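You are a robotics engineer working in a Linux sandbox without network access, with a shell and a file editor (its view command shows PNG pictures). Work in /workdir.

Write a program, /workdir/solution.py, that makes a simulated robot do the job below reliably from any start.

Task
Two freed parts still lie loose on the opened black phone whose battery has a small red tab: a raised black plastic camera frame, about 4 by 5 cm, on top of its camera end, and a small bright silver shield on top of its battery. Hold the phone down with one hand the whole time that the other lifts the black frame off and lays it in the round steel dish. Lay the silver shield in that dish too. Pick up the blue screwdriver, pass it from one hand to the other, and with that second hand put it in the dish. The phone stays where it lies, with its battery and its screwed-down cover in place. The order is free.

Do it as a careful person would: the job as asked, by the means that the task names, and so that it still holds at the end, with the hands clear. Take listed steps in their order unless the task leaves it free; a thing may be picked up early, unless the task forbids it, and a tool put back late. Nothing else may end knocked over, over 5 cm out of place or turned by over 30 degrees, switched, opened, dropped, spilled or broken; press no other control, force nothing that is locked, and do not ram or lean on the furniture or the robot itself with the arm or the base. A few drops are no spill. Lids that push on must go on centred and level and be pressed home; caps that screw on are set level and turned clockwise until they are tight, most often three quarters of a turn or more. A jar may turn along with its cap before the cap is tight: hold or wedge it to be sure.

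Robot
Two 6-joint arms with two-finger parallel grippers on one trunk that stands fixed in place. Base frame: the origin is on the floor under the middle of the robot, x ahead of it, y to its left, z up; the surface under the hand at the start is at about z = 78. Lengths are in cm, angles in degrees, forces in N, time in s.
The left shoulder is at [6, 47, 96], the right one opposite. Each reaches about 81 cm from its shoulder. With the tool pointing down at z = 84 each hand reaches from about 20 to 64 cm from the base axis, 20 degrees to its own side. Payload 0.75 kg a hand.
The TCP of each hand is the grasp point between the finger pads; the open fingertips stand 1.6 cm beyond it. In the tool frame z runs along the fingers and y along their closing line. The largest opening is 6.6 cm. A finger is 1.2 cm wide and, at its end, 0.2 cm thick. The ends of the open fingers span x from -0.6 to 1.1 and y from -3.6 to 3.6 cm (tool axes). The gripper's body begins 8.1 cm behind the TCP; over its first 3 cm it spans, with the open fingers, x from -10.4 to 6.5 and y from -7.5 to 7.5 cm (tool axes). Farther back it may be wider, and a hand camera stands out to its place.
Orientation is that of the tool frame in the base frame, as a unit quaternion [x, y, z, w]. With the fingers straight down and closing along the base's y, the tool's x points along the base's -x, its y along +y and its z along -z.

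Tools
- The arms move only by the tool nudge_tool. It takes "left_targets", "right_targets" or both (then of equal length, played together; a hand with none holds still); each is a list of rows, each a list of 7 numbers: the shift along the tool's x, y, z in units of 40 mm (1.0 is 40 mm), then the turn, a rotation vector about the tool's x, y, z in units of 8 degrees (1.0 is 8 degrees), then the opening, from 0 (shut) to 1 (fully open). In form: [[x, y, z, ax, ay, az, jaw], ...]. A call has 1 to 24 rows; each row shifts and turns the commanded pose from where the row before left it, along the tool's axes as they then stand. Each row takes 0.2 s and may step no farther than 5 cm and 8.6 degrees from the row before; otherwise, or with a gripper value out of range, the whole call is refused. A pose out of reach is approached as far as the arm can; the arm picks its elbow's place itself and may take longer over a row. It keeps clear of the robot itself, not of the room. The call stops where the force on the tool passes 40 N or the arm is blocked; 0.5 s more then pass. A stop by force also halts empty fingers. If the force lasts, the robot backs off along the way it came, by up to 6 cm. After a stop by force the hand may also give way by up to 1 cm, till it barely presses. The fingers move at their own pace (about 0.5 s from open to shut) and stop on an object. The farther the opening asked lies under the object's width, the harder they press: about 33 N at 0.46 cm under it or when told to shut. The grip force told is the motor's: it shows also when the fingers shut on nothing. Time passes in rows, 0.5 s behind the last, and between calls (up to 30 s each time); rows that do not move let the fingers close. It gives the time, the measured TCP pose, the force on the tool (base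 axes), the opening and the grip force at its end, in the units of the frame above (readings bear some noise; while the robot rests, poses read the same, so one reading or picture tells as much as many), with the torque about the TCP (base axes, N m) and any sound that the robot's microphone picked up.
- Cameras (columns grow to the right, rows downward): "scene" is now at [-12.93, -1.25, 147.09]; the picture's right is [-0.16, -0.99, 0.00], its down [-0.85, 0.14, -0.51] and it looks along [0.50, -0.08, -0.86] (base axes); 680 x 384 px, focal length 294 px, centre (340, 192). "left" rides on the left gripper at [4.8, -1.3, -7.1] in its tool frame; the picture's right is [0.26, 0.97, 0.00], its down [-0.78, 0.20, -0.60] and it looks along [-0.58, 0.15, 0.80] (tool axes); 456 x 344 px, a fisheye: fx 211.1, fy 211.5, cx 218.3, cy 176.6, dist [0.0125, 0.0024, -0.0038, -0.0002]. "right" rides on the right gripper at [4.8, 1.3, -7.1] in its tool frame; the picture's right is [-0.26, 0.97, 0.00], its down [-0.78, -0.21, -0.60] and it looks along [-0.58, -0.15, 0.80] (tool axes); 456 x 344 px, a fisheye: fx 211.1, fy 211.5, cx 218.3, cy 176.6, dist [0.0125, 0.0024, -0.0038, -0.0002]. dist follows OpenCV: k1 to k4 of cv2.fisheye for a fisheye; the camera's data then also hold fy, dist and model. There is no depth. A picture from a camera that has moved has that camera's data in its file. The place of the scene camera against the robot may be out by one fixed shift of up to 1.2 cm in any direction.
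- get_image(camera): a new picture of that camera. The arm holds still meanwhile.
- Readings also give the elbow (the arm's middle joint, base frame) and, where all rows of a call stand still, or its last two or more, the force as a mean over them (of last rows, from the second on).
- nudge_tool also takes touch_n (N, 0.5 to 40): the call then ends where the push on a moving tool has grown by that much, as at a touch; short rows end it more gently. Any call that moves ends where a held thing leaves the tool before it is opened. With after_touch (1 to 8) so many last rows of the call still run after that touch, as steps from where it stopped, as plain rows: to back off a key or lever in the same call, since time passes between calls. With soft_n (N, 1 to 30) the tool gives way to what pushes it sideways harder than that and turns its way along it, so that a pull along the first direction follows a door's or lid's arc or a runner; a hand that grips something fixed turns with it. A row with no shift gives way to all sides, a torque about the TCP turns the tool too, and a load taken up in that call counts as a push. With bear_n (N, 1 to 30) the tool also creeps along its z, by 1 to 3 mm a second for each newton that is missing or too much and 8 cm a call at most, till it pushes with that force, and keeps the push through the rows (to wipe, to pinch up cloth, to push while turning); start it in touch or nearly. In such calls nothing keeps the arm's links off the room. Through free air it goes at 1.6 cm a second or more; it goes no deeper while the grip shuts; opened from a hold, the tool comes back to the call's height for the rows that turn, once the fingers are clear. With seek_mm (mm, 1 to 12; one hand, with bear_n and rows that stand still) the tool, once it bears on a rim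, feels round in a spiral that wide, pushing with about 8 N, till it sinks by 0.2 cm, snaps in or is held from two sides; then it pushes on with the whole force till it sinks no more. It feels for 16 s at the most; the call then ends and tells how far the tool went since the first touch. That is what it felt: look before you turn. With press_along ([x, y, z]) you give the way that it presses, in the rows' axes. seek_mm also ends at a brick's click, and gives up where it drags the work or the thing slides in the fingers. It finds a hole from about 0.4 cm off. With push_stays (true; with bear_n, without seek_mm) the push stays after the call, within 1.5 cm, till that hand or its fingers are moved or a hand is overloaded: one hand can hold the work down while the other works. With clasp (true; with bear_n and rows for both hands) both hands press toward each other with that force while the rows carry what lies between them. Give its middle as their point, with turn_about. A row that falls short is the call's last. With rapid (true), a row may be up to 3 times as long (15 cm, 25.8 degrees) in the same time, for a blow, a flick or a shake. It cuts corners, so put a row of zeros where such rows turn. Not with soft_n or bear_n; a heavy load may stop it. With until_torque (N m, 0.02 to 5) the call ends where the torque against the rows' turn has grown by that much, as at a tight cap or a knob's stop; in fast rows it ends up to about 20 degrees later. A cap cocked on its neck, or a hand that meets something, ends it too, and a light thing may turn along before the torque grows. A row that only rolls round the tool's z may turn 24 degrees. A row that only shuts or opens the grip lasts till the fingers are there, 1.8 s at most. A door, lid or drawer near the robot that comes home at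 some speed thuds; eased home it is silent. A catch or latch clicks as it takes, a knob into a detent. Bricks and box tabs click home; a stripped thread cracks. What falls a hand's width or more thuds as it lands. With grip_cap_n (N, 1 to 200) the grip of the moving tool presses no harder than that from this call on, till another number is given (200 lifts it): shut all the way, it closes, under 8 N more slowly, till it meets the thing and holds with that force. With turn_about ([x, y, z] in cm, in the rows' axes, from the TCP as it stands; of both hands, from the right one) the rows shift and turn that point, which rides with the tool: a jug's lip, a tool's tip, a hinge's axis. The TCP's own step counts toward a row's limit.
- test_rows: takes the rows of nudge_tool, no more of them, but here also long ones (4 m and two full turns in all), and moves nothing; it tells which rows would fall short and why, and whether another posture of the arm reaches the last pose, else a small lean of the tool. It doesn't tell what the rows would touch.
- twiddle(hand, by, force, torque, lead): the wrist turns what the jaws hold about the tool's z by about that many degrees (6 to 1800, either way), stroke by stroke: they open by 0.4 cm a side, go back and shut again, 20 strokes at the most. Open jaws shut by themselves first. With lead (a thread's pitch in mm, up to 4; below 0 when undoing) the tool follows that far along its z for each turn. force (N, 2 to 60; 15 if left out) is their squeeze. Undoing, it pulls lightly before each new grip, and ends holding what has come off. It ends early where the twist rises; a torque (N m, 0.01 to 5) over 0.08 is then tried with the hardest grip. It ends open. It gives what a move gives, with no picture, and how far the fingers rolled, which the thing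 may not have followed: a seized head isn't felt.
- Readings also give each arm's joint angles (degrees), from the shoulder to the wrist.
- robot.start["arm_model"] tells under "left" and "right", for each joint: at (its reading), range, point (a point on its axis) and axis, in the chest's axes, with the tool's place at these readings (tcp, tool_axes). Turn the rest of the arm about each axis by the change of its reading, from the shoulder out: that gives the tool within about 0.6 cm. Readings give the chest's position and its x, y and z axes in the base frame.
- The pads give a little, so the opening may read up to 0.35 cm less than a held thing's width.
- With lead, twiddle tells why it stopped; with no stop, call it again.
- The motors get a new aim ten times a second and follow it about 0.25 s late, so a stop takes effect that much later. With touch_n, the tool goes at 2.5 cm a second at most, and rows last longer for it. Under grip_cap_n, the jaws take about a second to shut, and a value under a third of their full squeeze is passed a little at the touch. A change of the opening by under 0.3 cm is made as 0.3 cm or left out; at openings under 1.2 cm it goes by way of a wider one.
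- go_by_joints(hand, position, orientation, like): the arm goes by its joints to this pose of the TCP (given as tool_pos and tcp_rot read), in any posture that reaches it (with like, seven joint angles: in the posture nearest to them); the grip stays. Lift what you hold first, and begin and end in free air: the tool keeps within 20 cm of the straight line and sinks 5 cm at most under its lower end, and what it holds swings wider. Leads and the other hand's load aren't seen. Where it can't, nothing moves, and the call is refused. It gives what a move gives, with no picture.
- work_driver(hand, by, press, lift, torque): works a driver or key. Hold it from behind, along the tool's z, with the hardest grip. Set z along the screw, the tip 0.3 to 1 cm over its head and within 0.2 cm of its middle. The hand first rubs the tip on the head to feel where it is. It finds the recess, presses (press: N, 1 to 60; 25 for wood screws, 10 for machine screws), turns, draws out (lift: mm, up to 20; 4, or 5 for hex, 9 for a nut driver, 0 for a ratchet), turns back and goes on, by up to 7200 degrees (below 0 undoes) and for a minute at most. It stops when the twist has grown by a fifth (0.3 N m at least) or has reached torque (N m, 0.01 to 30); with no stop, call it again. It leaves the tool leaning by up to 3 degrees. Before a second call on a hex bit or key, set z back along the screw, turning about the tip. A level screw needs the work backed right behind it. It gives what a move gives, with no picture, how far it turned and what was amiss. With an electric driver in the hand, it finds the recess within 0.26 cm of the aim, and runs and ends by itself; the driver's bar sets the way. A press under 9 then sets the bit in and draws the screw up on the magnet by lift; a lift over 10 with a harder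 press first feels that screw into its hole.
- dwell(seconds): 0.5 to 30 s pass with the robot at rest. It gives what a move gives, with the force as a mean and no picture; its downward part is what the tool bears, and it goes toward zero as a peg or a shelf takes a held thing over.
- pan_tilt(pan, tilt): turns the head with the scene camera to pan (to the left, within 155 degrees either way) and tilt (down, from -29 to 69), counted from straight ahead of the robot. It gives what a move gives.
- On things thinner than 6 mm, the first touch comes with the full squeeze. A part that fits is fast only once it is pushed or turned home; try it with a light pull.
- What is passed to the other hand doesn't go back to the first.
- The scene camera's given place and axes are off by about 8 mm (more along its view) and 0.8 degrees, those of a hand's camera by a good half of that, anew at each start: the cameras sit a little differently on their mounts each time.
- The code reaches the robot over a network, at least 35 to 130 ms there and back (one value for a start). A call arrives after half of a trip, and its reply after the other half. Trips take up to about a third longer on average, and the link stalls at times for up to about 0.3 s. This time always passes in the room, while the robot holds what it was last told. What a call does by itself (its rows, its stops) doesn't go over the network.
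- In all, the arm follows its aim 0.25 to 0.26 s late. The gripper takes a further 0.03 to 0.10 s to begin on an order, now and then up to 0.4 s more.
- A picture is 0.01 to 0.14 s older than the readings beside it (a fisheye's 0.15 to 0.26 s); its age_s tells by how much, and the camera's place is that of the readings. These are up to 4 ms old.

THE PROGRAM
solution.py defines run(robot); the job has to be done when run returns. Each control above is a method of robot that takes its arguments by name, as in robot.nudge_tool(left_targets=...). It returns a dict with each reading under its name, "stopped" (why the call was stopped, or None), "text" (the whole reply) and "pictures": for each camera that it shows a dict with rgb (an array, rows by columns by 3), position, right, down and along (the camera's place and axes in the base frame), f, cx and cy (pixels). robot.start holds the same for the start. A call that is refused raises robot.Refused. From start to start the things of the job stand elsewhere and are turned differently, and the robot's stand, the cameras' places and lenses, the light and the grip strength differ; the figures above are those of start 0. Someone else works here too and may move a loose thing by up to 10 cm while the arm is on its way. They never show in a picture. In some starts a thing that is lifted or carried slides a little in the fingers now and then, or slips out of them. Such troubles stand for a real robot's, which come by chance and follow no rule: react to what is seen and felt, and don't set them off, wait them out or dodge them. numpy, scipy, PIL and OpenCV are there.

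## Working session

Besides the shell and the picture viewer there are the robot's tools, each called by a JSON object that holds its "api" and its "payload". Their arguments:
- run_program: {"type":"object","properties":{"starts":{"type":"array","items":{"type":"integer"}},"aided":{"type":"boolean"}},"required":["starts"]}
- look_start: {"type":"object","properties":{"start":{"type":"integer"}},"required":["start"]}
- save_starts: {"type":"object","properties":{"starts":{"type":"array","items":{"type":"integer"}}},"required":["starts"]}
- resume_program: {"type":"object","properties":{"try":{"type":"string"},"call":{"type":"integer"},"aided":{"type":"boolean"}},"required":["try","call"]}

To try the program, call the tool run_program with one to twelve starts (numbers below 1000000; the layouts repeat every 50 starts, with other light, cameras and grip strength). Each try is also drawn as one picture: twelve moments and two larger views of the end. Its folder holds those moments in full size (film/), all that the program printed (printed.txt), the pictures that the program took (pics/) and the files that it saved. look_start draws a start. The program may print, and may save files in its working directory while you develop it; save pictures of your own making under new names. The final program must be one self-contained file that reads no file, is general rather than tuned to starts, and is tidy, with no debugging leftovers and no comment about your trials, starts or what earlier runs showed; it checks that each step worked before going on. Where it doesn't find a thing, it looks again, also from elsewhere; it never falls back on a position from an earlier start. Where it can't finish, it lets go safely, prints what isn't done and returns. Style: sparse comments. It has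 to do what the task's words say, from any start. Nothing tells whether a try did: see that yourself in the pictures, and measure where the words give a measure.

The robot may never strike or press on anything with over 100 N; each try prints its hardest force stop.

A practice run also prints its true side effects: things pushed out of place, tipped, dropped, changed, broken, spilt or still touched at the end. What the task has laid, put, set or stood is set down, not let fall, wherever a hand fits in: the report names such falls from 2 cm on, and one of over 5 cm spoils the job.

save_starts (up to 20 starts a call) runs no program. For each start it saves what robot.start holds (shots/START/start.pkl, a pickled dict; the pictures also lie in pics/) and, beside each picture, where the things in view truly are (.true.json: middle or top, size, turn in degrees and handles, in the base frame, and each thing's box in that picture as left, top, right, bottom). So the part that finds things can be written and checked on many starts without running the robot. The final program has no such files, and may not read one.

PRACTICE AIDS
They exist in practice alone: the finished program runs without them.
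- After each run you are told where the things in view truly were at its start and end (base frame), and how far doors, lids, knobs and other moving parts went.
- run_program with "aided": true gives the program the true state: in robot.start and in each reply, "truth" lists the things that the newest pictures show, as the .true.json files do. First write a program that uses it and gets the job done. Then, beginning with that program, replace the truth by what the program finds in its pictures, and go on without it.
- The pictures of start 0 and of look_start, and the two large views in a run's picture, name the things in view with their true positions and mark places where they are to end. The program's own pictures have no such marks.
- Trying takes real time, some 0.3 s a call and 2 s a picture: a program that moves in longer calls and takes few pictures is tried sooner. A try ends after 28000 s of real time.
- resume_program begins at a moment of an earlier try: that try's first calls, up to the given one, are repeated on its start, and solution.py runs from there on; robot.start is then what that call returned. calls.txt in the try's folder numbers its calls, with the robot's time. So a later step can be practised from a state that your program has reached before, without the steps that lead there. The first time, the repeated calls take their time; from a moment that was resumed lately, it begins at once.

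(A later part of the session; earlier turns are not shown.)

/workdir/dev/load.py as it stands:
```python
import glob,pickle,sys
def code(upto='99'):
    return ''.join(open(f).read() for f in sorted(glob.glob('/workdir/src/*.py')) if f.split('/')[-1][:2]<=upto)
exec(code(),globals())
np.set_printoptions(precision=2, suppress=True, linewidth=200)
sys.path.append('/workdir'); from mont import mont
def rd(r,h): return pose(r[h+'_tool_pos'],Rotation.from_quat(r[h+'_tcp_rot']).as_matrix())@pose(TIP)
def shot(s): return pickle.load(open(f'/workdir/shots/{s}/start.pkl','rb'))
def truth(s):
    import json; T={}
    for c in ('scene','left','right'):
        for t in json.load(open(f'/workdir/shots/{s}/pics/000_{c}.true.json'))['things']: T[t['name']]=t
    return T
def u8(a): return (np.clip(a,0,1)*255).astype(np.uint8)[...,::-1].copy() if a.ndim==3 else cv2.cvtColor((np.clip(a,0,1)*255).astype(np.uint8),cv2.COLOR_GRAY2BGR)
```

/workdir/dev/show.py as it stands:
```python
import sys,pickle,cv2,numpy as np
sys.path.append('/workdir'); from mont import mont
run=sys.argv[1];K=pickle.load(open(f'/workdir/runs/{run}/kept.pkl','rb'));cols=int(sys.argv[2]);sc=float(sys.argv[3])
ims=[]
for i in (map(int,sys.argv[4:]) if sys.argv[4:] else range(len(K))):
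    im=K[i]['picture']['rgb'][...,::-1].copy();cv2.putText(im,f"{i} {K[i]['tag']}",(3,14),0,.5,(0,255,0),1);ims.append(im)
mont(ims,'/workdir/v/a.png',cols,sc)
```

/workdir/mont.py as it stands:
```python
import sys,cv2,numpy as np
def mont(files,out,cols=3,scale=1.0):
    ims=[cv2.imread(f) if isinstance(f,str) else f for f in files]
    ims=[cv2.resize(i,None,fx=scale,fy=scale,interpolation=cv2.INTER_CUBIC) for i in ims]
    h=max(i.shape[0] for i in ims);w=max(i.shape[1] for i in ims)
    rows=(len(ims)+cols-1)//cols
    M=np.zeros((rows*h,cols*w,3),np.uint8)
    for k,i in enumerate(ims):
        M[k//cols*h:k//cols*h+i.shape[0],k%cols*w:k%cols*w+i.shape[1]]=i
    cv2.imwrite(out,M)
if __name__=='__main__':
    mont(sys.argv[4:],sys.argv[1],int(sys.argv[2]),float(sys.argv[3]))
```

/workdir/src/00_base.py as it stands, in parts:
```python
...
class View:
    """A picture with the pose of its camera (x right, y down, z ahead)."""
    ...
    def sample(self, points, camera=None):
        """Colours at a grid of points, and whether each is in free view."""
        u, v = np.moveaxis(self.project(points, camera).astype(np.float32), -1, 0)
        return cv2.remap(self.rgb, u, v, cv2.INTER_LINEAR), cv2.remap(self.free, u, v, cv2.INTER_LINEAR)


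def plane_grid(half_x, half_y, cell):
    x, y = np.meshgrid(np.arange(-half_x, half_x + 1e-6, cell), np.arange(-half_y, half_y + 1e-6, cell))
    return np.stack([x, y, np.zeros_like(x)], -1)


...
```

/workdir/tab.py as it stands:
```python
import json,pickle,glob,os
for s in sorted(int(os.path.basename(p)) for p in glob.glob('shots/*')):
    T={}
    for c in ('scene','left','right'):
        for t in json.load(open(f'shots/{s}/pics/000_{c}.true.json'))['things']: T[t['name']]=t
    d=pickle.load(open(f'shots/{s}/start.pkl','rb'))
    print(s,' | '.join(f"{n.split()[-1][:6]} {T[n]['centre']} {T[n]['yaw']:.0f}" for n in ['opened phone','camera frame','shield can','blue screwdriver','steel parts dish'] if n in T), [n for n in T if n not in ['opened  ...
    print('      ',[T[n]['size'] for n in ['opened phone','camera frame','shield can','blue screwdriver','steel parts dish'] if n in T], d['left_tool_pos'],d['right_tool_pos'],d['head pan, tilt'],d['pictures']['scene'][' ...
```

```bash
cd /workdir && python3 tab.py | cut -c1-260 | head -90; cat shots/0/pics/000_scene.true.json | head -80
```

```text
0 phone [36.0, 10.0, 78.4] -90 | frame [40.9, 9.5, 78.9] -90 | can [34.5, 10.0, 78.8] -90 | screwd [36.1, -3.0, 78.5] 166 | dish [53.9, 0.9, 80.1] -1 []
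       [[7.2, 14.6, 0.7], [4.0, 5.7, 0.4], [1.8, 3.6, 0.1], [1.1, 11.2, 1.1], [15.0, 14.6, 4.3]] [31.15, 16.88, 110.07] [28.03, -7.54, 105.28] [-9.2, 59.4] [-12.93  -1.25 147.09] 293.7
1 phone [41.0, 5.0, 78.4] -90 | frame [45.9, 4.5, 78.9] -90 | can [39.5, 5.0, 78.8] -90 | screwd [52.6, -10.6, 78.5] -8 | dish [62.0, 6.2, 80.1] -87 ['usb plug']
       [[7.2, 14.6, 0.7], [4.0, 5.7, 0.4], [1.8, 3.6, 0.1], [1.1, 11.2, 1.1], [15.0, 14.6, 4.3]] [38.21, 23.52, 100.93] [27.79, -8.24, 108.78] [-22.8, 55.4] [-12.92  -3.28 147.66] 234.6
2 phone [36.0, 0.0, 78.4] -90 | frame [40.9, -0.5, 78.9] -90 | can [34.5, 0.0, 78.8] -90 | screwd [30.7, -21.1, 78.5] 146 | dish [57.2, -5.3, 80.1] -56 ['small plastic cup']
       [[7.2, 14.6, 0.7], [4.0, 5.7, 0.4], [1.8, 3.6, 0.1], [1.1, 11.2, 1.1], [15.0, 14.6, 4.3]] [27.98, 7.65, 108.53] [35.01, -22.93, 105.56] [-25.3, 54.1] [-12.9   -3.69 147.86] 228.8
3 phone [36.0, 10.0, 78.4] -90 | frame [40.9, 9.5, 78.9] -90 | can [34.5, 10.0, 78.8] -90 | screwd [29.8, -6.5, 78.5] -84 | dish [60.4, 5.6, 80.1] -67 []
       [[7.2, 14.6, 0.7], [4.0, 5.7, 0.4], [1.8, 3.6, 0.1], [1.1, 11.2, 1.1], [15.0, 14.6, 4.3]] [31.2, 16.9, 111.16] [28.05, -7.24, 105.09] [18.8, 48.4] [-11.86   3.02 148.75] 296.4
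4 phone [36.0, 5.0, 78.4] -90 | frame [40.9, 4.5, 78.9] -90 | can [34.5, 5.0, 78.8] -90 | screwd [33.7, -11.7, 78.5] -11 | dish [56.4, -1.9, 80.1] -16 []
       [[7.2, 14.6, 0.7], [4.0, 5.7, 0.4], [1.8, 3.6, 0.1], [1.1, 11.2, 1.1], [15.0, 14.6, 4.3]] [26.26, 12.38, 108.03] [26.87, -11.01, 107.66] [1.2, 55.8] [-12.31   0.18 147.61] 262.0
5 phone [36.0, 5.0, 78.4] -90 | frame [40.9, 4.5, 78.9] -90 | can [34.5, 5.0, 78.8] -90 | screwd [44.7, -8.2, 78.5] 11 | dish [57.2, 5.4, 80.1] -105 ['small plastic cup']
       [[7.2, 14.6, 0.7], [4.0, 5.7, 0.4], [1.8, 3.6, 0.1], [1.1, 11.2, 1.1], [15.0, 14.6, 4.3]] [30.8, 17.53, 105.82] [33.86, -10.3, 100.83] [-5.7, 55.9] [-12.36  -0.84 147.59] 273.5
6 phone [41.0, 10.0, 78.4] -90 | frame [45.9, 9.5, 78.9] -90 | can [39.5, 10.0, 78.8] -90 | screwd [43.1, -8.5, 78.5] -52 | dish [60.0, 4.7, 80.1] 101 []
       [[7.2, 14.6, 0.7], [4.0, 5.7, 0.4], [1.8, 3.6, 0.1], [1.1, 11.2, 1.1], [15.0, 14.6, 4.3]] [31.55, 16.19, 108.05] [33.44, -11.58, 100.78] [-5.7, 45.7] [-11.11  -0.96 149.19] 262.3
7 phone [36.0, 10.0, 78.4] -90 | frame [40.9, 9.5, 78.9] -90 | can [34.5, 10.0, 78.8] -90 | screwd [36.3, -1.3, 78.5] -39 | dish [54.5, -0.5, 80.1] 165 ['small plastic cup']
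       [[7.2, 14.6, 0.7], [4.0, 5.7, 0.4], [1.8, 3.6, 0.1], [1.1, 11.2, 1.1], [15.0, 14.6, 4.3]] [29.55, 19.66, 111.01] [34.52, -7.89, 100.71] [13.6, 55.4] [-12.49   1.99 147.66] 297.5
8 phone [36.0, 10.0, 78.4] -90 | frame [40.9, 9.5, 78.9] -90 | can [34.5, 10.0, 78.8] -90 | screwd [43.5, -12.4, 78.5] -55 | dish [57.4, 8.7, 80.1] -92 ['small plastic cup']
       [[7.2, 14.6, 0.7], [4.0, 5.7, 0.4], [1.8, 3.6, 0.1], [1.1, 11.2, 1.1], [15.0, 14.6, 4.3]] [31.71, 15.85, 108.33] [33.46, -11.5, 105.24] [6.0, 43.4] [-10.86   1.04 149.6 ] 279.6
9 phone [36.0, 5.0, 78.4] -90 | frame [40.9, 4.5, 78.9] -90 | can [34.5, 5.0, 78.8] -90 | screwd [34.7, -10.1, 78.5] -94 | dish [55.9, 2.1, 80.1] -39 ['small plastic cup']
       [[7.2, 14.6, 0.7], [4.0, 5.7, 0.4], [1.8, 3.6, 0.1], [1.1, 11.2, 1.1], [15.0, 14.6, 4.3]] [26.2, 12.57, 109.28] [32.5, -14.06, 103.99] [14.2, 56.2] [-12.62   2.05 147.54] 255.1
10 phone [36.0, 0.0, 78.4] -90 | frame [40.9, -0.5, 78.9] -90 | can [34.5, 0.0, 78.8] -90 | screwd [27.9, -21.7, 78.5] 58 | dish [58.8, -6.3, 80.1] -162 ['small plastic cup', 'usb plug']
       [[7.2, 14.6, 0.7], [4.0, 5.7, 0.4], [1.8, 3.6, 0.1], [1.1, 11.2, 1.1], [15.0, 14.6, 4.3]] [33.36, 11.83, 100.77] [34.94, -23.1, 103.17] [-6.4, 51.3] [-11.77  -1.   148.29] 256.7
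11 phone [36.0, 0.0, 78.4] -90 | frame [40.9, -0.5, 78.9] -90 | can [34.5, 0.0, 78.8] -90 | screwd [37.3, -10.3, 78.5] -85 | dish [57.5, -7.2, 80.1] -87 ['small plastic cup']
       [[7.2, 14.6, 0.7], [4.0, 5.7, 0.4], [1.8, 3.6, 0.1], [1.1, 11.2, 1.1], [15.0, 14.6, 4.3]] [28.28, 6.36, 107.05] [32.36, -14.35, 100.82] [9.6, 50.3] [-11.72   1.52 148.43] 294.9
12 phone [36.0, 0.0, 78.4] -90 | frame [40.9, -0.5, 78.9] -90 | can [34.5, 0.0, 78.8] -90 | screwd [43.3, -16.5, 78.5] 168 | dish [58.6, -5.8, 80.1] -116 ['usb plug', 'charger switch']
       [[7.2, 14.6, 0.7], [4.0, 5.7, 0.4], [1.8, 3.6, 0.1], [1.1, 11.2, 1.1], [15.0, 14.6, 4.3]] [33.57, 11.31, 100.79] [30.91, -17.27, 107.94] [-16.1, 46.5] [-11.52  -2.65 149.07] 280.6
13 phone [36.0, 5.0, 78.4] -90 | frame [40.9, 4.5, 78.9] -90 | can [34.5, 5.0, 78.8] -90 | screwd [35.5, -5.3, 78.5] -71 | dish [55.7, 0.4, 80.1] 135 ['usb plug']
       [[7.2, 14.6, 0.7], [4.0, 5.7, 0.4], [1.8, 3.6, 0.1], [1.1, 11.2, 1.1], [15.0, 14.6, 4.3]] [33.2, 12.28, 100.86] [26.3, -12.24, 108.94] [12.4, 47.1] [-11.43   2.03 148.96] 290.7
14 phone [36.0, 5.0, 78.4] -90 | frame [40.9, 4.5, 78.9] -90 | can [34.5, 5.0, 78.8] -90 | screwd [39.3, -7.5, 78.5] 79 | dish [56.1, -5.9, 80.1] 179 ['usb plug', 'charger switch', 'small plastic cup', 'bench charger']
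       [[7.2, 14.6, 0.7], [4.0, 5.7, 0.4], [1.8, 3.6, 0.1], [1.1, 11.2, 1.1], [15.0, 14.6, 4.3]] [37.88, 17.79, 100.89] [33.1, -12.53, 100.81] [3.1, 52.3] [-11.86   0.47 148.13] 268.5
15 phone [36.0, 5.0, 78.4] -90 | frame [40.9, 4.5, 78.9] -90 | can [34.5, 5.0, 78.8] -90 | screwd [25.8, -13.4, 78.5] -112 | dish [56.6, -3.8, 80.1] 171 ['usb plug']
       [[7.2, 14.6, 0.7], [4.0, 5.7, 0.4], [1.8, 3.6, 0.1], [1.1, 11.2, 1.1], [15.0, 14.6, 4.3]] [32.68, 13.49, 100.89] [33.26, -12.27, 105.1] [17.5, 51.5] [-12.16   2.69 148.25] 294.6
16 phone [36.0, 5.0, 78.4] -90 | frame [40.9, 4.5, 78.9] -90 | can [34.5, 5.0, 78.8] -90 | screwd [26.1, -13.5, 78.5] -79 | dish [59.6, 1.5, 80.1] -56 ['usb plug']
       [[7.2, 14.6, 0.7], [4.0, 5.7, 0.4], [1.8, 3.6, 0.1], [1.1, 11.2, 1.1], [15.0, 14.6, 4.3]] [33.39, 11.8, 100.81] [26.93, -10.8, 106.41] [7.0, 53.6] [-12.08   1.07 147.93] 279.5
17 phone [36.0, 5.0, 78.4] -90 | frame [40.9, 4.5, 78.9] -90 | can [34.5, 5.0, 78.8] -90 | screwd [26.6, -3.9, 78.5] 106 | dish [57.4, 4.3, 80.1] -70 []
       [[7.2, 14.6, 0.7], [4.0, 5.7, 0.4], [1.8, 3.6, 0.1], [1.1, 11.2, 1.1], [15.0, 14.6, 4.3]] [35.1, 22.84, 107.89] [27.03, -10.3, 107.75] [-18.3, 46.4] [-11.62  -3.   149.08] 228.9
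18 phone [36.0, 5.0, 78.4] -90 | frame [40.9, 4.5, 78.9] -90 | can [34.5, 5.0, 78.8] -90 | screwd [27.5, -15.0, 78.5] 52 | dish [57.8, 4.8, 80.1] -80 ['small plastic cup']
       [[7.2, 14.6, 0.7], [4.0, 5.7, 0.4], [1.8, 3.6, 0.1], [1.1, 11.2, 1.1], [15.0, 14.6, 4.3]] [27.19, 10.12, 108.14] [33.58, -11.13, 100.73] [-27.4, 49.7] [-12.54  -4.22 148.54] 237.9
19 phone [36.0, 0.0, 78.4] -90 | frame [40.9, -0.5, 78.9] -90 | can [34.5, 0.0, 78.8] -90 | screwd [34.2, -21.6, 78.5] -171 | dish [54.7, -7.2, 80.1] -3 []
       [[7.2, 14.6, 0.7], [4.0, 5.7, 0.4], [1.8, 3.6, 0.1], [1.1, 11.2, 1.1], [15.0, 14.6, 4.3]] [28.49, 5.63, 106.07] [33.68, -24.87, 109.85] [9.6, 42.3] [-10.83   1.68 149.78] 285.5
20 phone [36.0, 15.0, 78.4] -90 | frame [40.9, 14.5, 78.9] -90 | can [34.5, 15.0, 78.8] -90 | screwd [31.6, 0.5, 78.5] -90 | dish [59.1, 9.7, 80.1] -71 ['usb plug']
       [[7.2, 14.6, 0.7], [4.0, 5.7, 0.4], [1.8, 3.6, 0.1], [1.1, 11.2, 1.1], [15.0, 14.6, 4.3]] [35.66, 21.91, 106.39] [28.38, -5.89, 105.57] [5.3, 50.1] [-11.6    0.85 148.48] 244.3
21 phone [36.0, 5.0, 78.4] -90 | frame [40.9, 4.5, 78.9] -90 | can [34.5, 5.0, 78.8] -90 | screwd [36.7, -2.9, 78.5] 68 | dish [55.3, -6.8, 80.1] -36 ['usb plug', 'charger switch']
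       [[7.2, 14.6, 0.7], [4.0, 5.7, 0.4], [1.8, 3.6, 0.1], [1.1, 11.2, 1.1], [15.0, 14.6, 4.3]] [37.65, 18.21, 100.83] [31.1, -16.97, 104.85] [7.7, 60.2] [-13.01   1.04 146.98] 230.9
22 phone [36.0, 10.0, 78.4] -90 | frame [40.9, 9.5, 78.9] -90 | can [34.5, 10.0, 78.8] -90 | screwd [25.8, -10.6, 78.5] 110 | dish [58.1, 0.9, 80.1] 95 ['usb plug', 'small plastic cup', 'charger switch']
       [[7.2, 14.6, 0.7], [4.0, 5.7, 0.4], [1.8, 3.6, 0.1], [1.1, 11.2, 1.1], [15.0, 14.6, 4.3]] [36.61, 20.23, 104.26] [33.2, -12.24, 100.76] [18.5, 52.6] [-12.34   2.79 148.08] 312.1
23 phone [36.0, 10.0, 78.4] -90 | frame [40.9, 9.5, 78.9] -90 | can [34.5, 10.0, 78.8] -90 | screwd [40.4, 0.0, 78.5] -119 | dish [55.3, 6.3, 80.1] -94 ['usb plug']
       [[7.2, 14.6, 0.7], [4.0, 5.7, 0.4], [1.8, 3.6, 0.1], [1.1, 11.2, 1.1], [15.0, 14.6, 4.3]] [34.89, 23.03, 103.68] [27.98, -7.58, 106.24] [-16.6, 59.1] [-13.12  -2.25 147.12] 295.0
24 phone [36.0, 5.0, 78.4] -90 | frame [40.9, 4.5, 78.9] -90 | can [34.5, 5.0, 78.8] -90 | screwd [27.4, -5.7, 78.5] 60 | dish [57.3, 2.7, 80.1] 166 []
       [[7.2, 14.6, 0.7], [4.0, 5.7, 0.4], [1.8, 3.6, 0.1], [1.1, 11.2, 1.1], [15.0, 14.6, 4.3]] [30.7, 17.73, 106.7] [26.64, -11.51, 108.85] [-3.6, 57.4] [-12.54  -0.51 147.38] 254.8
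25 phone [36.0, 5.0, 78.4] -90 | frame [40.9, 4.5, 78.9] -90 | can [34.5, 5.0, 78.8] -90 | screwd [40.4, -14.0, 78.5] 165 | dish [56.3, 0.6, 80.1] -19 ['usb plug']
       [[7.2, 14.6, 0.7], [4.0, 5.7, 0.4], [1.8, 3.6, 0.1], [1.1, 11.2, 1.1], [15.0, 14.6, 4.3]] [33.62, 11.19, 100.87] [31.81, -15.56, 108.74] [-28.3, 57.7] [-13.54  -3.85 147.33] 233.6
26 phone [36.0, 5.0, 78.4] -90 | frame [40.9, 4.5, 78.9] -90 | can [34.5, 5.0, 78.8] -90 | screwd [26.3, -19.7, 78.5] 30 | dish [54.4, -0.2, 80.1] -97 []
       [[7.2, 14.6, 0.7], [4.0, 5.7, 0.4], [1.8, 3.6, 0.1], [1.1, 11.2, 1.1], [15.0, 14.6, 4.3]] [32.05, 15.08, 103.72] [31.0, -17.07, 109.3] [-15.4, 48.2] [-11.68  -2.49 148.78] 231.7
27 phone [36.0, 5.0, 78.4] -90 | frame [40.9, 4.5, 78.9] -90 | can [34.5, 5.0, 78.8] -90 | screwd [33.1, -17.5, 78.5] 136 | dish [55.9, -3.4, 80.1] -116 []
       [[7.2, 14.6, 0.7], [4.0, 5.7, 0.4], [1.8, 3.6, 0.1], [1.1, 11.2, 1.1], [15.0, 14.6, 4.3]] [32.81, 13.41, 106.1] [31.93, -15.3, 105.57] [-28.6, 49.2] [-12.58  -4.42 148.63] 248.9
28 phone [36.0, 0.0, 78.4] -90 | frame [40.9, -0.5, 78.9] -90 | can [34.5, 0.0, 78.8] -90 | screwd [28.5, -18.3, 78.5] -10 | dish [58.0, -0.4, 80.1] 95 []
       [[7.2, 14.6, 0.7], [4.0, 5.7, 0.4], [1.8, 3.6, 0.1], [1.1, 11.2, 1.1], [15.0, 14.6, 4.3]] [32.42, 14.16, 103.99] [31.74, -15.73, 105.15] [-9.8, 47.9] [-11.44  -1.6  148.83] 234.4
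29 phone [36.0, 15.0, 78.4] -90 | frame [40.9, 14.5, 78.9] -90 | can [34.5, 15.0, 78.8] -90 | screwd [24.1, 2.8, 78.5] 7 | dish [60.9, 9.2, 80.1] -29 ['small plastic cup', 'usb plug', 'charger switch', 'tape scrap']
       [[7.2, 14.6, 0.7], [4.0, 5.7, 0.4], [1.8, 3.6, 0.1], [1.1, 11.2, 1.1], [15.0, 14.6, 4.3]] [40.64, 33.22, 105.52] [35.26, -3.01, 100.66] [9.9, 47.2] [-11.37   1.64 148.94] 263.2
30 phone [41.0, 10.0, 78.4] -90 | frame [45.9, 9.5, 78.9] -90 | can [39.5, 10.0, 78.8] -90 | screwd [41.4, -8.0, 78.5] -47 | dish [65.1, 8.1, 80.1] 21 []
       [[7.2, 14.6, 0.7], [4.0, 5.7, 0.4], [1.8, 3.6, 0.1], [1.1, 11.2, 1.1], [15.0, 14.6, 4.3]] [35.58, 22.07, 106.75] [27.58, -8.9, 105.65] [-9.7, 43.6] [-10.97  -1.66 149.56] 239.2
31 phone [36.0, 0.0, 78.4] -90 | frame [40.9, -0.5, 78.9] -90 | can [34.5, 0.0, 78.8] -90 | screwd [43.4, -19.3, 78.5] 2 | dish [57.6, -5.9, 80.1] -30 ['usb plug', 'charger switch']
       [[7.2, 14.6, 0.7], [4.0, 5.7, 0.4], [1.8, 3.6, 0.1], [1.1, 11.2, 1.1], [15.0, 14.6, 4.3]] [34.47, 8.22, 100.81] [29.58, -19.48, 113.55] [-16.9, 42.2] [-11.12  -2.91 149.8 ] 275.2
32 phone [36.0, 5.0, 78.4] -90 | frame [40.9, 4.5, 78.9] -90 | can [34.5, 5.0, 78.8] -90 | screwd [39.7, -2.8, 78.5] 116 | dish [59.1, 3.0, 80.1] -173 ['small plastic cup', 'usb plug']
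       [[7.2, 14.6, 0.7], [4.0, 5.7, 0.4], [1.8, 3.6, 0.1], [1.1, 11.2, 1.1], [15.0, 14.6, 4.3]] [32.19, 14.82, 100.83] [33.59, -11.16, 100.84] [20.7, 45.7] [-11.68   3.4  149.2 ] 305.1
33 phone [41.0, 5.0, 78.4] -90 | frame [45.9, 4.5, 78.9] -90 | can [39.5, 5.0, 78.8] -90 | screwd [40.1, -3.8, 78.5] 66 | dish [60.5, 3.3, 80.1] -17 []
       [[7.2, 14.6, 0.7], [4.0, 5.7, 0.4], [1.8, 3.6, 0.1], [1.1, 11.2, 1.1], [15.0, 14.6, 4.3]] [32.69, 13.55, 100.8] [34.05, -9.73, 100.78] [-9.4, 50.9] [-11.79  -1.48 148.34] 290.4
34 phone [36.0, 0.0, 78.4] -90 | frame [40.9, -0.5, 78.9] -90 | can [34.5, 0.0, 78.8] -90 | screwd [26.9, -11.9, 78.5] -177 | dish [58.9, -4.7, 80.1] 48 ['usb plug']
       [[7.2, 14.6, 0.7], [4.0, 5.7, 0.4], [1.8, 3.6, 0.1], [1.1, 11.2, 1.1], [15.0, 14.6, 4.3]] [33.59, 11.24, 103.47] [32.66, -13.67, 103.02] [-9.2, 41.2] [-10.72  -1.62 149.97] 264.9
35 phone [41.0, 0.0, 78.4] -90 | frame [45.9, -0.5, 78.9] -90 | can [39.5, 0.0, 78.8] -90 | screwd [39.8, -14.4, 78.5] 5 | dish [60.1, -3.2, 80.1] 152 []
       [[7.2, 14.6, 0.7], [4.0, 5.7, 0.4], [1.8, 3.6, 0.1], [1.1, 11.2, 1.1], [15.0, 14.6, 4.3]] [34.3, 8.73, 100.71] [35.88, -21.54, 105.85] [-10.5, 58.7] [-12.85  -1.46 147.19] 231.8
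36 phone [36.0, 5.0, 78.4] -90 | frame [40.9, 4.5, 78.9] -90 | can [34.5, 5.0, 78.8] -90 | screwd [41.3, -8.0, 78.5] 52 | dish [60.6, 2.5, 80.1] -18 []
       [[7.2, 14.6, 0.7], [4.0, 5.7, 0.4], [1.8, 3.6, 0.1], [1.1, 11.2, 1.1], [15.0, 14.6, 4.3]] [30.71, 17.74, 111.96] [27.47, -9.31, 107.47] [-1.0, 54.8] [-1.2170e+01 -1.4000e-01  1.4776e+02] 263.1
37 phone [41.0, 10.0, 78.4] -90 | frame [45.9, 9.5, 78.9] -90 | can [39.5, 10.0, 78.8] -90 | screwd [30.7, -9.9, 78.5] 168 | dish [64.7, 9.3, 80.1] -4 []
       [[7.2, 14.6, 0.7], [4.0, 5.7, 0.4], [1.8, 3.6, 0.1], [1.1, 11.2, 1.1], [15.0, 14.6, 4.3]] [34.48, 23.79, 109.03] [33.63, -10.95, 100.8] [12.5, 54.2] [-12.3    1.86 147.83] 313.4
38 phone [36.0, 5.0, 78.4] -90 | frame [40.9, 4.5, 78.9] -90 | can [34.5, 5.0, 78.8] -90 | screwd [26.8, -2.7, 78.5] -100 | dish [57.8, 1.4, 80.1] -37 ['small plastic cup']
       [[7.2, 14.6, 0.7], [4.0, 5.7, 0.4], [1.8, 3.6, 0.1], [1.1, 11.2, 1.1], [15.0, 14.6, 4.3]] [32.61, 13.97, 105.39] [33.28, -12.07, 100.86] [-7.3, 52.8] [-11.98  -1.12 148.05] 273.3
39 phone [36.0, 5.0, 78.4] -90 | frame [40.9, 4.5, 78.9] -90 | can [34.5, 5.0, 78.8] -90 | screwd [26.3, -3.2, 78.5] -114 | dish [56.2, -3.8, 80.1] -164 ['small plastic cup']
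       [[7.2, 14.6, 0.7], [4.0, 5.7, 0.4], [1.8, 3.6, 0.1], [1.1, 11.2, 1.1], [15.0, 14.6, 4.3]] [26.43, 12.05, 106.97] [32.07, -14.94, 100.87] [-10.5, 61.1] [-13.21  -1.38 146.86] 251.4
{"time_s": 0.0, "things": [{"name": "opened phone", "centre": [36.0, 10.0, 78.4], "size": [7.2, 14.6, 0.7], "yaw": -90.0, "tilt": 0, "foot_top_z": [78.0, 78.7], "box": [260, 152, 288, 198]}, {"name": "camera frame", "centre": [40.9, 9.5, 78.9], "size": [4.0, 5.7, 0.4], "yaw": -90.0, "tilt": 0, "foot_top_z": [78.7, 79.1], "box": [267, 150, 282, 168]}, {"name": "steel parts dish", "centre": [53.9, 0.9, 80.1], "size": [15.0, 14.6, 4.3], "yaw": -1.0, "tilt": 0, "foot_top_z": [78.0, 82.3], "box": [273, 98, 320, 140]}, {"name": "shield can", "centre": [34.5, 10.0, 78.8], "size": [1.8, 3.6, 0.1], "yaw": -90.0, "tilt": 0, "foot_top_z": [78.7, 78.8], "box": [270, 172, 277, 183]}, {"name": "blue screwdriver", "centre": [36.1, -3.0, 78.5], "size": [1.1, 11.2, 1.1], "yaw": 166.0, "tilt": 1, "foot_top_z": [77.8, 79.1], "box": [305, 165, 338, 170]}, {"name": "phone battery", "centre": [35.1, 10.0, 78.5], "size": [6.1, 7.4, 0.4], "yaw": -90.0, "tilt": 0, "foot_top_z": [78.3, 78.7], "box": [262, 164, 286, 189]}, {"name": "board cover", "centre": [41.1, 10.0, 78.6], "size": [6.8, 4.0, 0.2], "yaw": -90.0, "tilt": 0, "foot_top_z": [78.5, 78.7], "box": [261, 152, 284, 166]}]}
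```

```bash
cd /workdir && rm -f v/a.png && python3 mont.py v/a.png 2 1.0 shots/{0,1,2,3,4,9}/pics/000_scene.png
```

```text
(no output)
```

View /workdir/v/a.png

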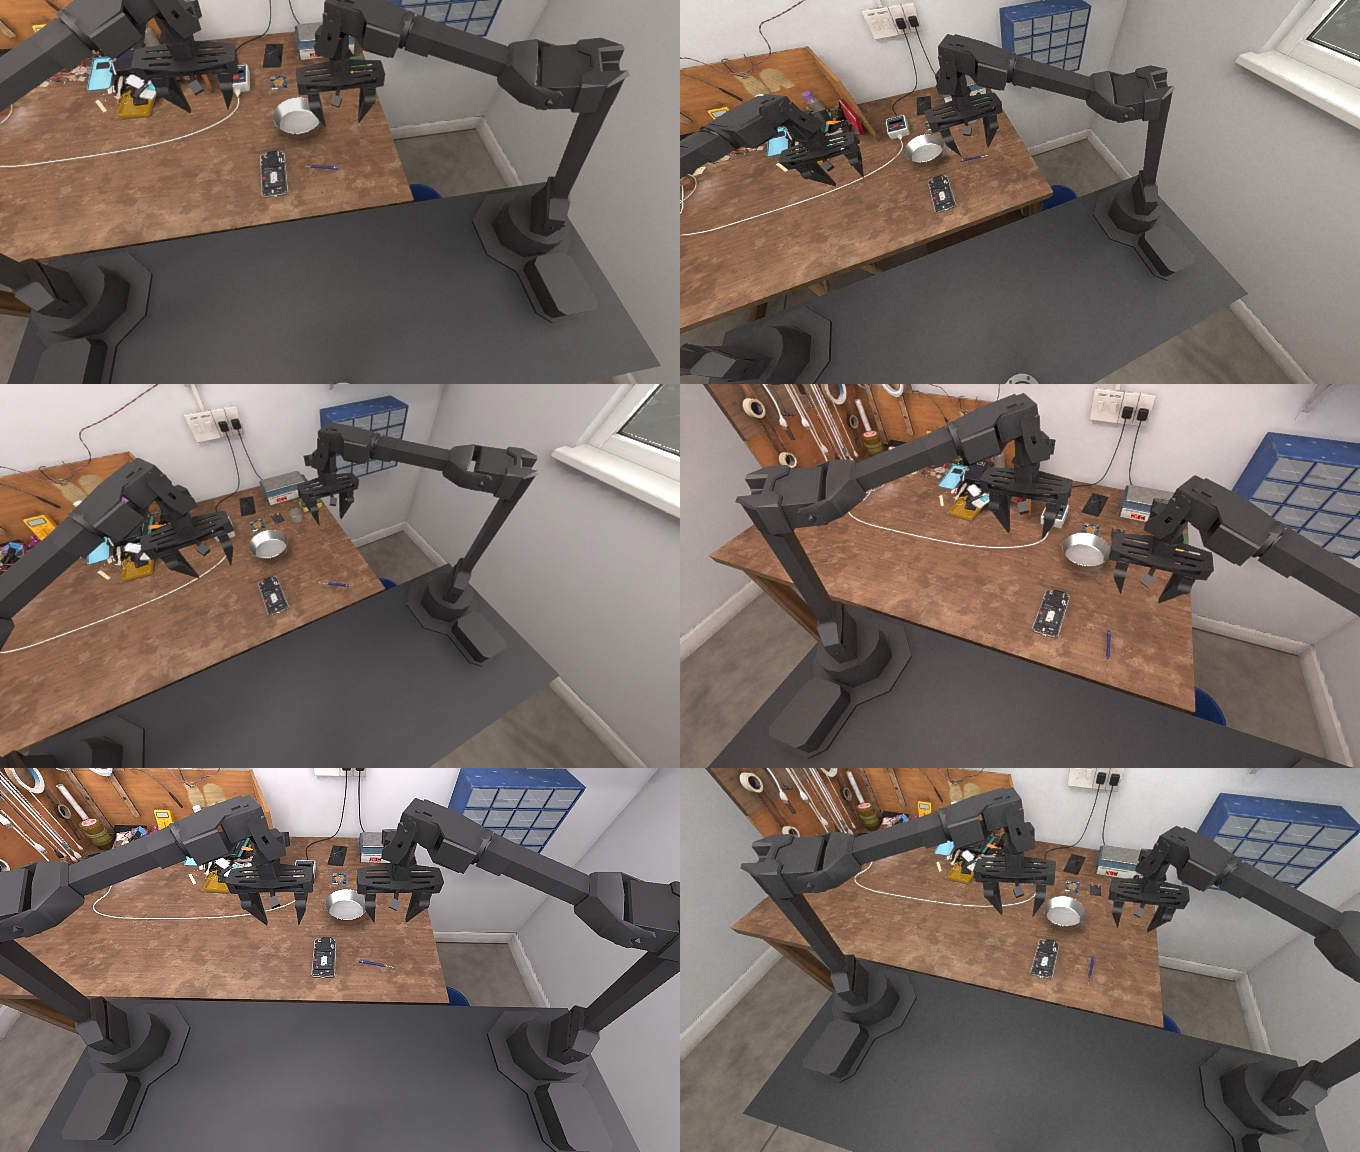

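```bash
cd /workdir && cat dev/e5.py && rm -f v/a.png && python3 dev/show.py 007_start3 4 0.85 && cat runs/007_start3/log.txt | cut -c1-200 | head -70
```

```text
def fix(arm, phone):
    view = arm.look()
    rough, q0 = search_phone(view, phone, 4, range(-12, 13, 4))
    cam, q = align_phone(view, rough)
    old = arm.pose
    arm.correct(phone @ cam @ np.linalg.inv(arm.mount))
    say('fix', round(q0,2), round(q,2), 'shift', arm.place - old[:3,3], twist(old, arm.pose), 'at', apply(np.linalg.inv(phone), arm.place), 'tilt', np.degrees(arm.pose[2,:2]))
def run(robot):
    L, R = Arm(robot, 'left'), Arm(robot, 'right')
    for a in (L, R):
        a.mount = fit_mount(View(robot.start['pictures'][a.name]), a.mount, a.opening)
    phone = pose([*robot.truth['opened phone']['centre'][:2], PHONE_TOP])
    dish = np.array(robot.truth['steel parts dish']['centre'])
    R.move(pose((28, -28, 100), hand_axes()))
    L.move(phone @ pose((0, 0, 8), hand_axes())); fix(L, phone)
    for p, y, t in (((-8,0,10),0,0), ((-5,0,8),0,10), ((-3,0,8),-20,15), ((-2,1,6),-40,25), ((-2,1,3),-40,25)):
        L.move(pose(dish + p, hand_axes(y, t))); c = (L.slip, L.skew); L.look()
    L.move(pose(dish + (-2,1,10), hand_axes(-40, 25)))
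    L.move(phone @ pose((0, 0, 8), hand_axes())); fix(L, phone)
    robot.pan_tilt(pan=10, tilt=45)
    for y, t, r in ((0,0,0), (90,0,0), (-90,0,-40), (0,-40,0)):
        L.move(pose((28, 8, 103), hand_axes(y, t, r)))
        keep('scene', View(robot.get_image(camera='scene')['pictures']['scene']), L)
  1 move right to [ 28. -28. 100.] off [-0.14  0.02  0.26] 0.7 F [8.74 8.98 4.04] w 6.59
  2 move left to [36.  10.  86.7] off [ 0.02 -0.    0.03] 0.3 F [-10.42  13.27   0.21] w 6.59
  4 pic 0 left
  4 fix 0.84 0.95 shift [-0.25 -0.83  0.01] [ 1.55 -0.28 -0.94] at [-0.21 -0.86  8.05] tilt [-0.61 -1.67]
  5    [call 5] nudge_tool left hand out of reach, approached as far as the arm can: row 10 (row 10: the arm is stretched; short by 1.5 cm and 0.0 degrees)
  5 stopped left None ['right_grip_width: 6.59', 'right_grasp_force: 0.0', 'right_joint angles: [40.5, -12.6, 0.0, 111.7, 0.1, 80.3, 40.5]', 'right_elbow: [5.49, -47.5, 126.6]', "left joints allow a t
  5 move left to [52.4  5.6 90.1] off [-4.38  1.08 -2.  ] 1.1 F [ 5.6 -5.9  1.8] w 6.59
  7 pic 1 left
  8    [call 8] nudge_tool left hand out of reach, approached as far as the arm can: row 1 (row 1: the arm is stretched; short by 2.4 cm and 3.0 degrees)
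  8 stopped left None ['right_grip_width: 6.59', 'right_grasp_force: 0.0', 'right_joint angles: [40.5, -12.6, 0.0, 111.8, 0.1, 80.3, 40.4]', 'right_elbow: [5.39, -47.51, 126.61]', "left joints allow a
  8 move left to [55.4  5.6 88.1] off [-6.87  0.85  1.04] 9.3 F [-7.6  7.  -0.6] w 6.59
 10 pic 2 left
 11    [call 11] nudge_tool left hand out of reach, approached as far as the arm can: row 1 (row 1: the arm is stretched; short by 1.2 cm and 2.0 degrees)
 11 stopped left None ['right_grip_width: 6.59', 'right_grasp_force: 0.1', 'right_joint angles: [40.5, -12.6, 0.0, 111.8, 0.1, 80.3, 40.4]', 'right_elbow: [5.39, -47.51, 126.61]', "left joints allow a
 11 move left to [57.4  5.6 88.1] off [-8.46  1.32 -1.72] 23.9 F [ 6.4 -6.9 -3.5] w 6.59
 13 pic 3 left
 14 move left to [58.4  6.6 86.1] off [0.11 0.1  0.84] 0.6 F [ 22.45 -17.53  -1.44] w 6.59
 16 pic 4 left
 17 move left to [58.4  6.6 83.1] off [ 0.51 -0.09  1.81] 1.9 F [ 5.62 -3.58  5.74] w 6.59
 19 pic 5 left
 20 move left to [58.4  6.6 90.1] off [-0.1   0.36 -0.86] 0.9 F [-15.04  11.08  -6.77] w 6.59
 21 move left to [36.  10.  86.7] off [0.37 0.59 0.42] 1.0 F [ 14.08 -14.89  -3.29] w 6.59
 23 pic 6 left
 23 fix 0.85 0.95 shift [-0.03  0.06  0.03] [ 0.48 -0.13  0.07] at [0.31 0.67 8.46] tilt [-1.1  -0.19]
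 25 move left to [ 28.   8. 103.] off [-0.21  0.25  0.39] 1.7 F [ 0.21  1.56 -9.03] w 6.59
 26 pic 7 scene
 27 move left to [ 28.   8. 103.] off [ 0.07 -0.01  0.82] 1.5 F [ 1.83 -4.32  2.88] w 6.59
 28 pic 8 scene
 30 move left to [ 28.   8. 103.] off [0.18 0.39 0.89] 1.4 F [-21.52  21.23 -10.83] w 6.59
 31 pic 9 scene
 32 move left to [ 28.   8. 103.] off [ 0.05  0.03 -0.21] 0.9 F [ 8.61 -8.65  7.58] w 6.59
 33 pic 10 scene
```

View /workdir/v/a.png

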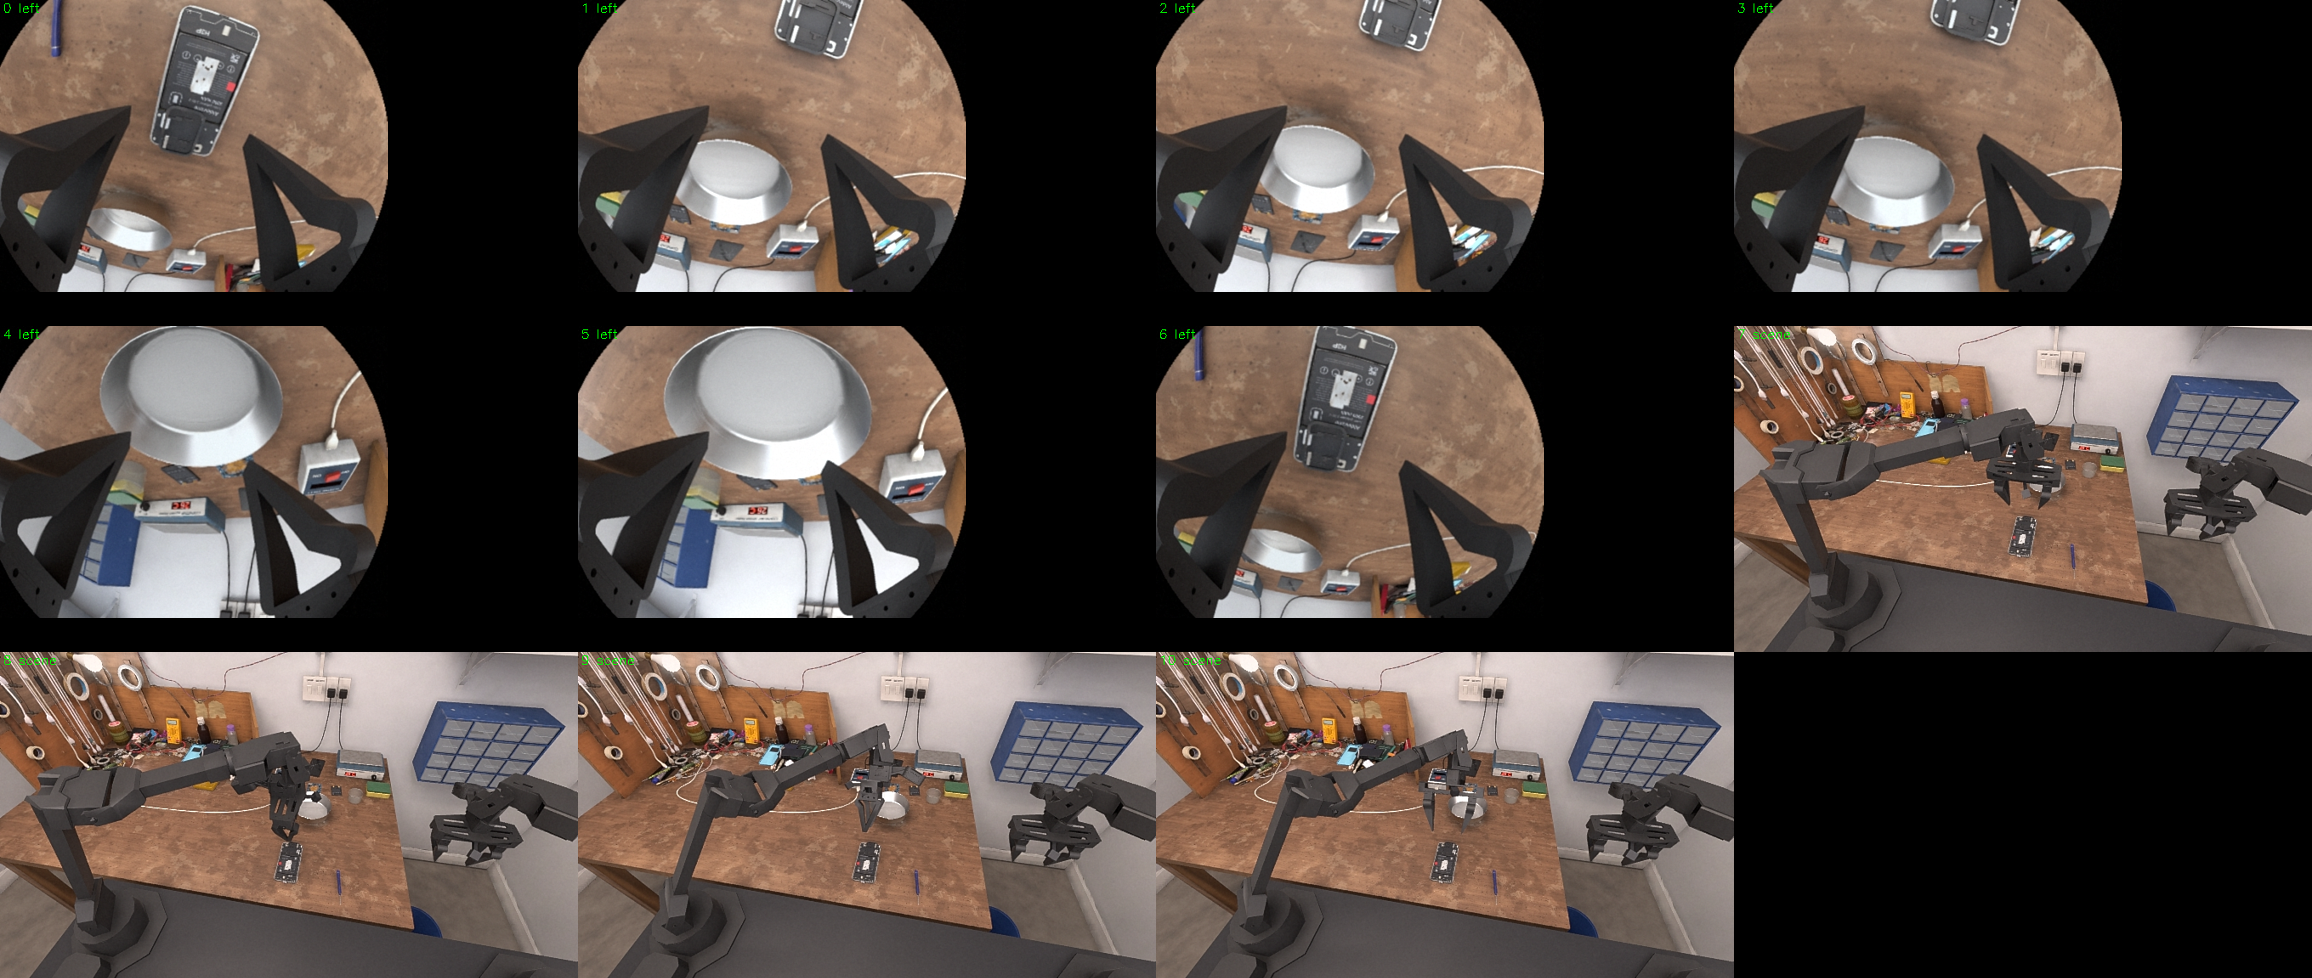

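```bash
cd /workdir && cat > dev/c1.py <<'E'
exec(open('/workdir/dev/load.py').read())
ims=[]
for s in (0,1,2,7,12,17,21,29,31,35):
    d=shot(s); v=View(d['pictures']['scene'])
    g=plane_grid(30,35,0.25)
    for z,k in ((78.5,0),(82.3,1)):
        c,seen=v.sample(g+[48,0,z])
        r,gr,b=np.moveaxis(c,-1,0)
        if k==0:
            ims.append(u8(c)); ims.append(u8(0.4+2*(b-gr)/(b+gr+.1)))
        else:
            ims.append(u8(0.8+2.5*(b-r)/(b+r+.1)))
mont(ims,'/workdir/v/a.png',6,1)
E
rm -f v/a.png; python3 dev/c1.py
```

```text
(no output)
```

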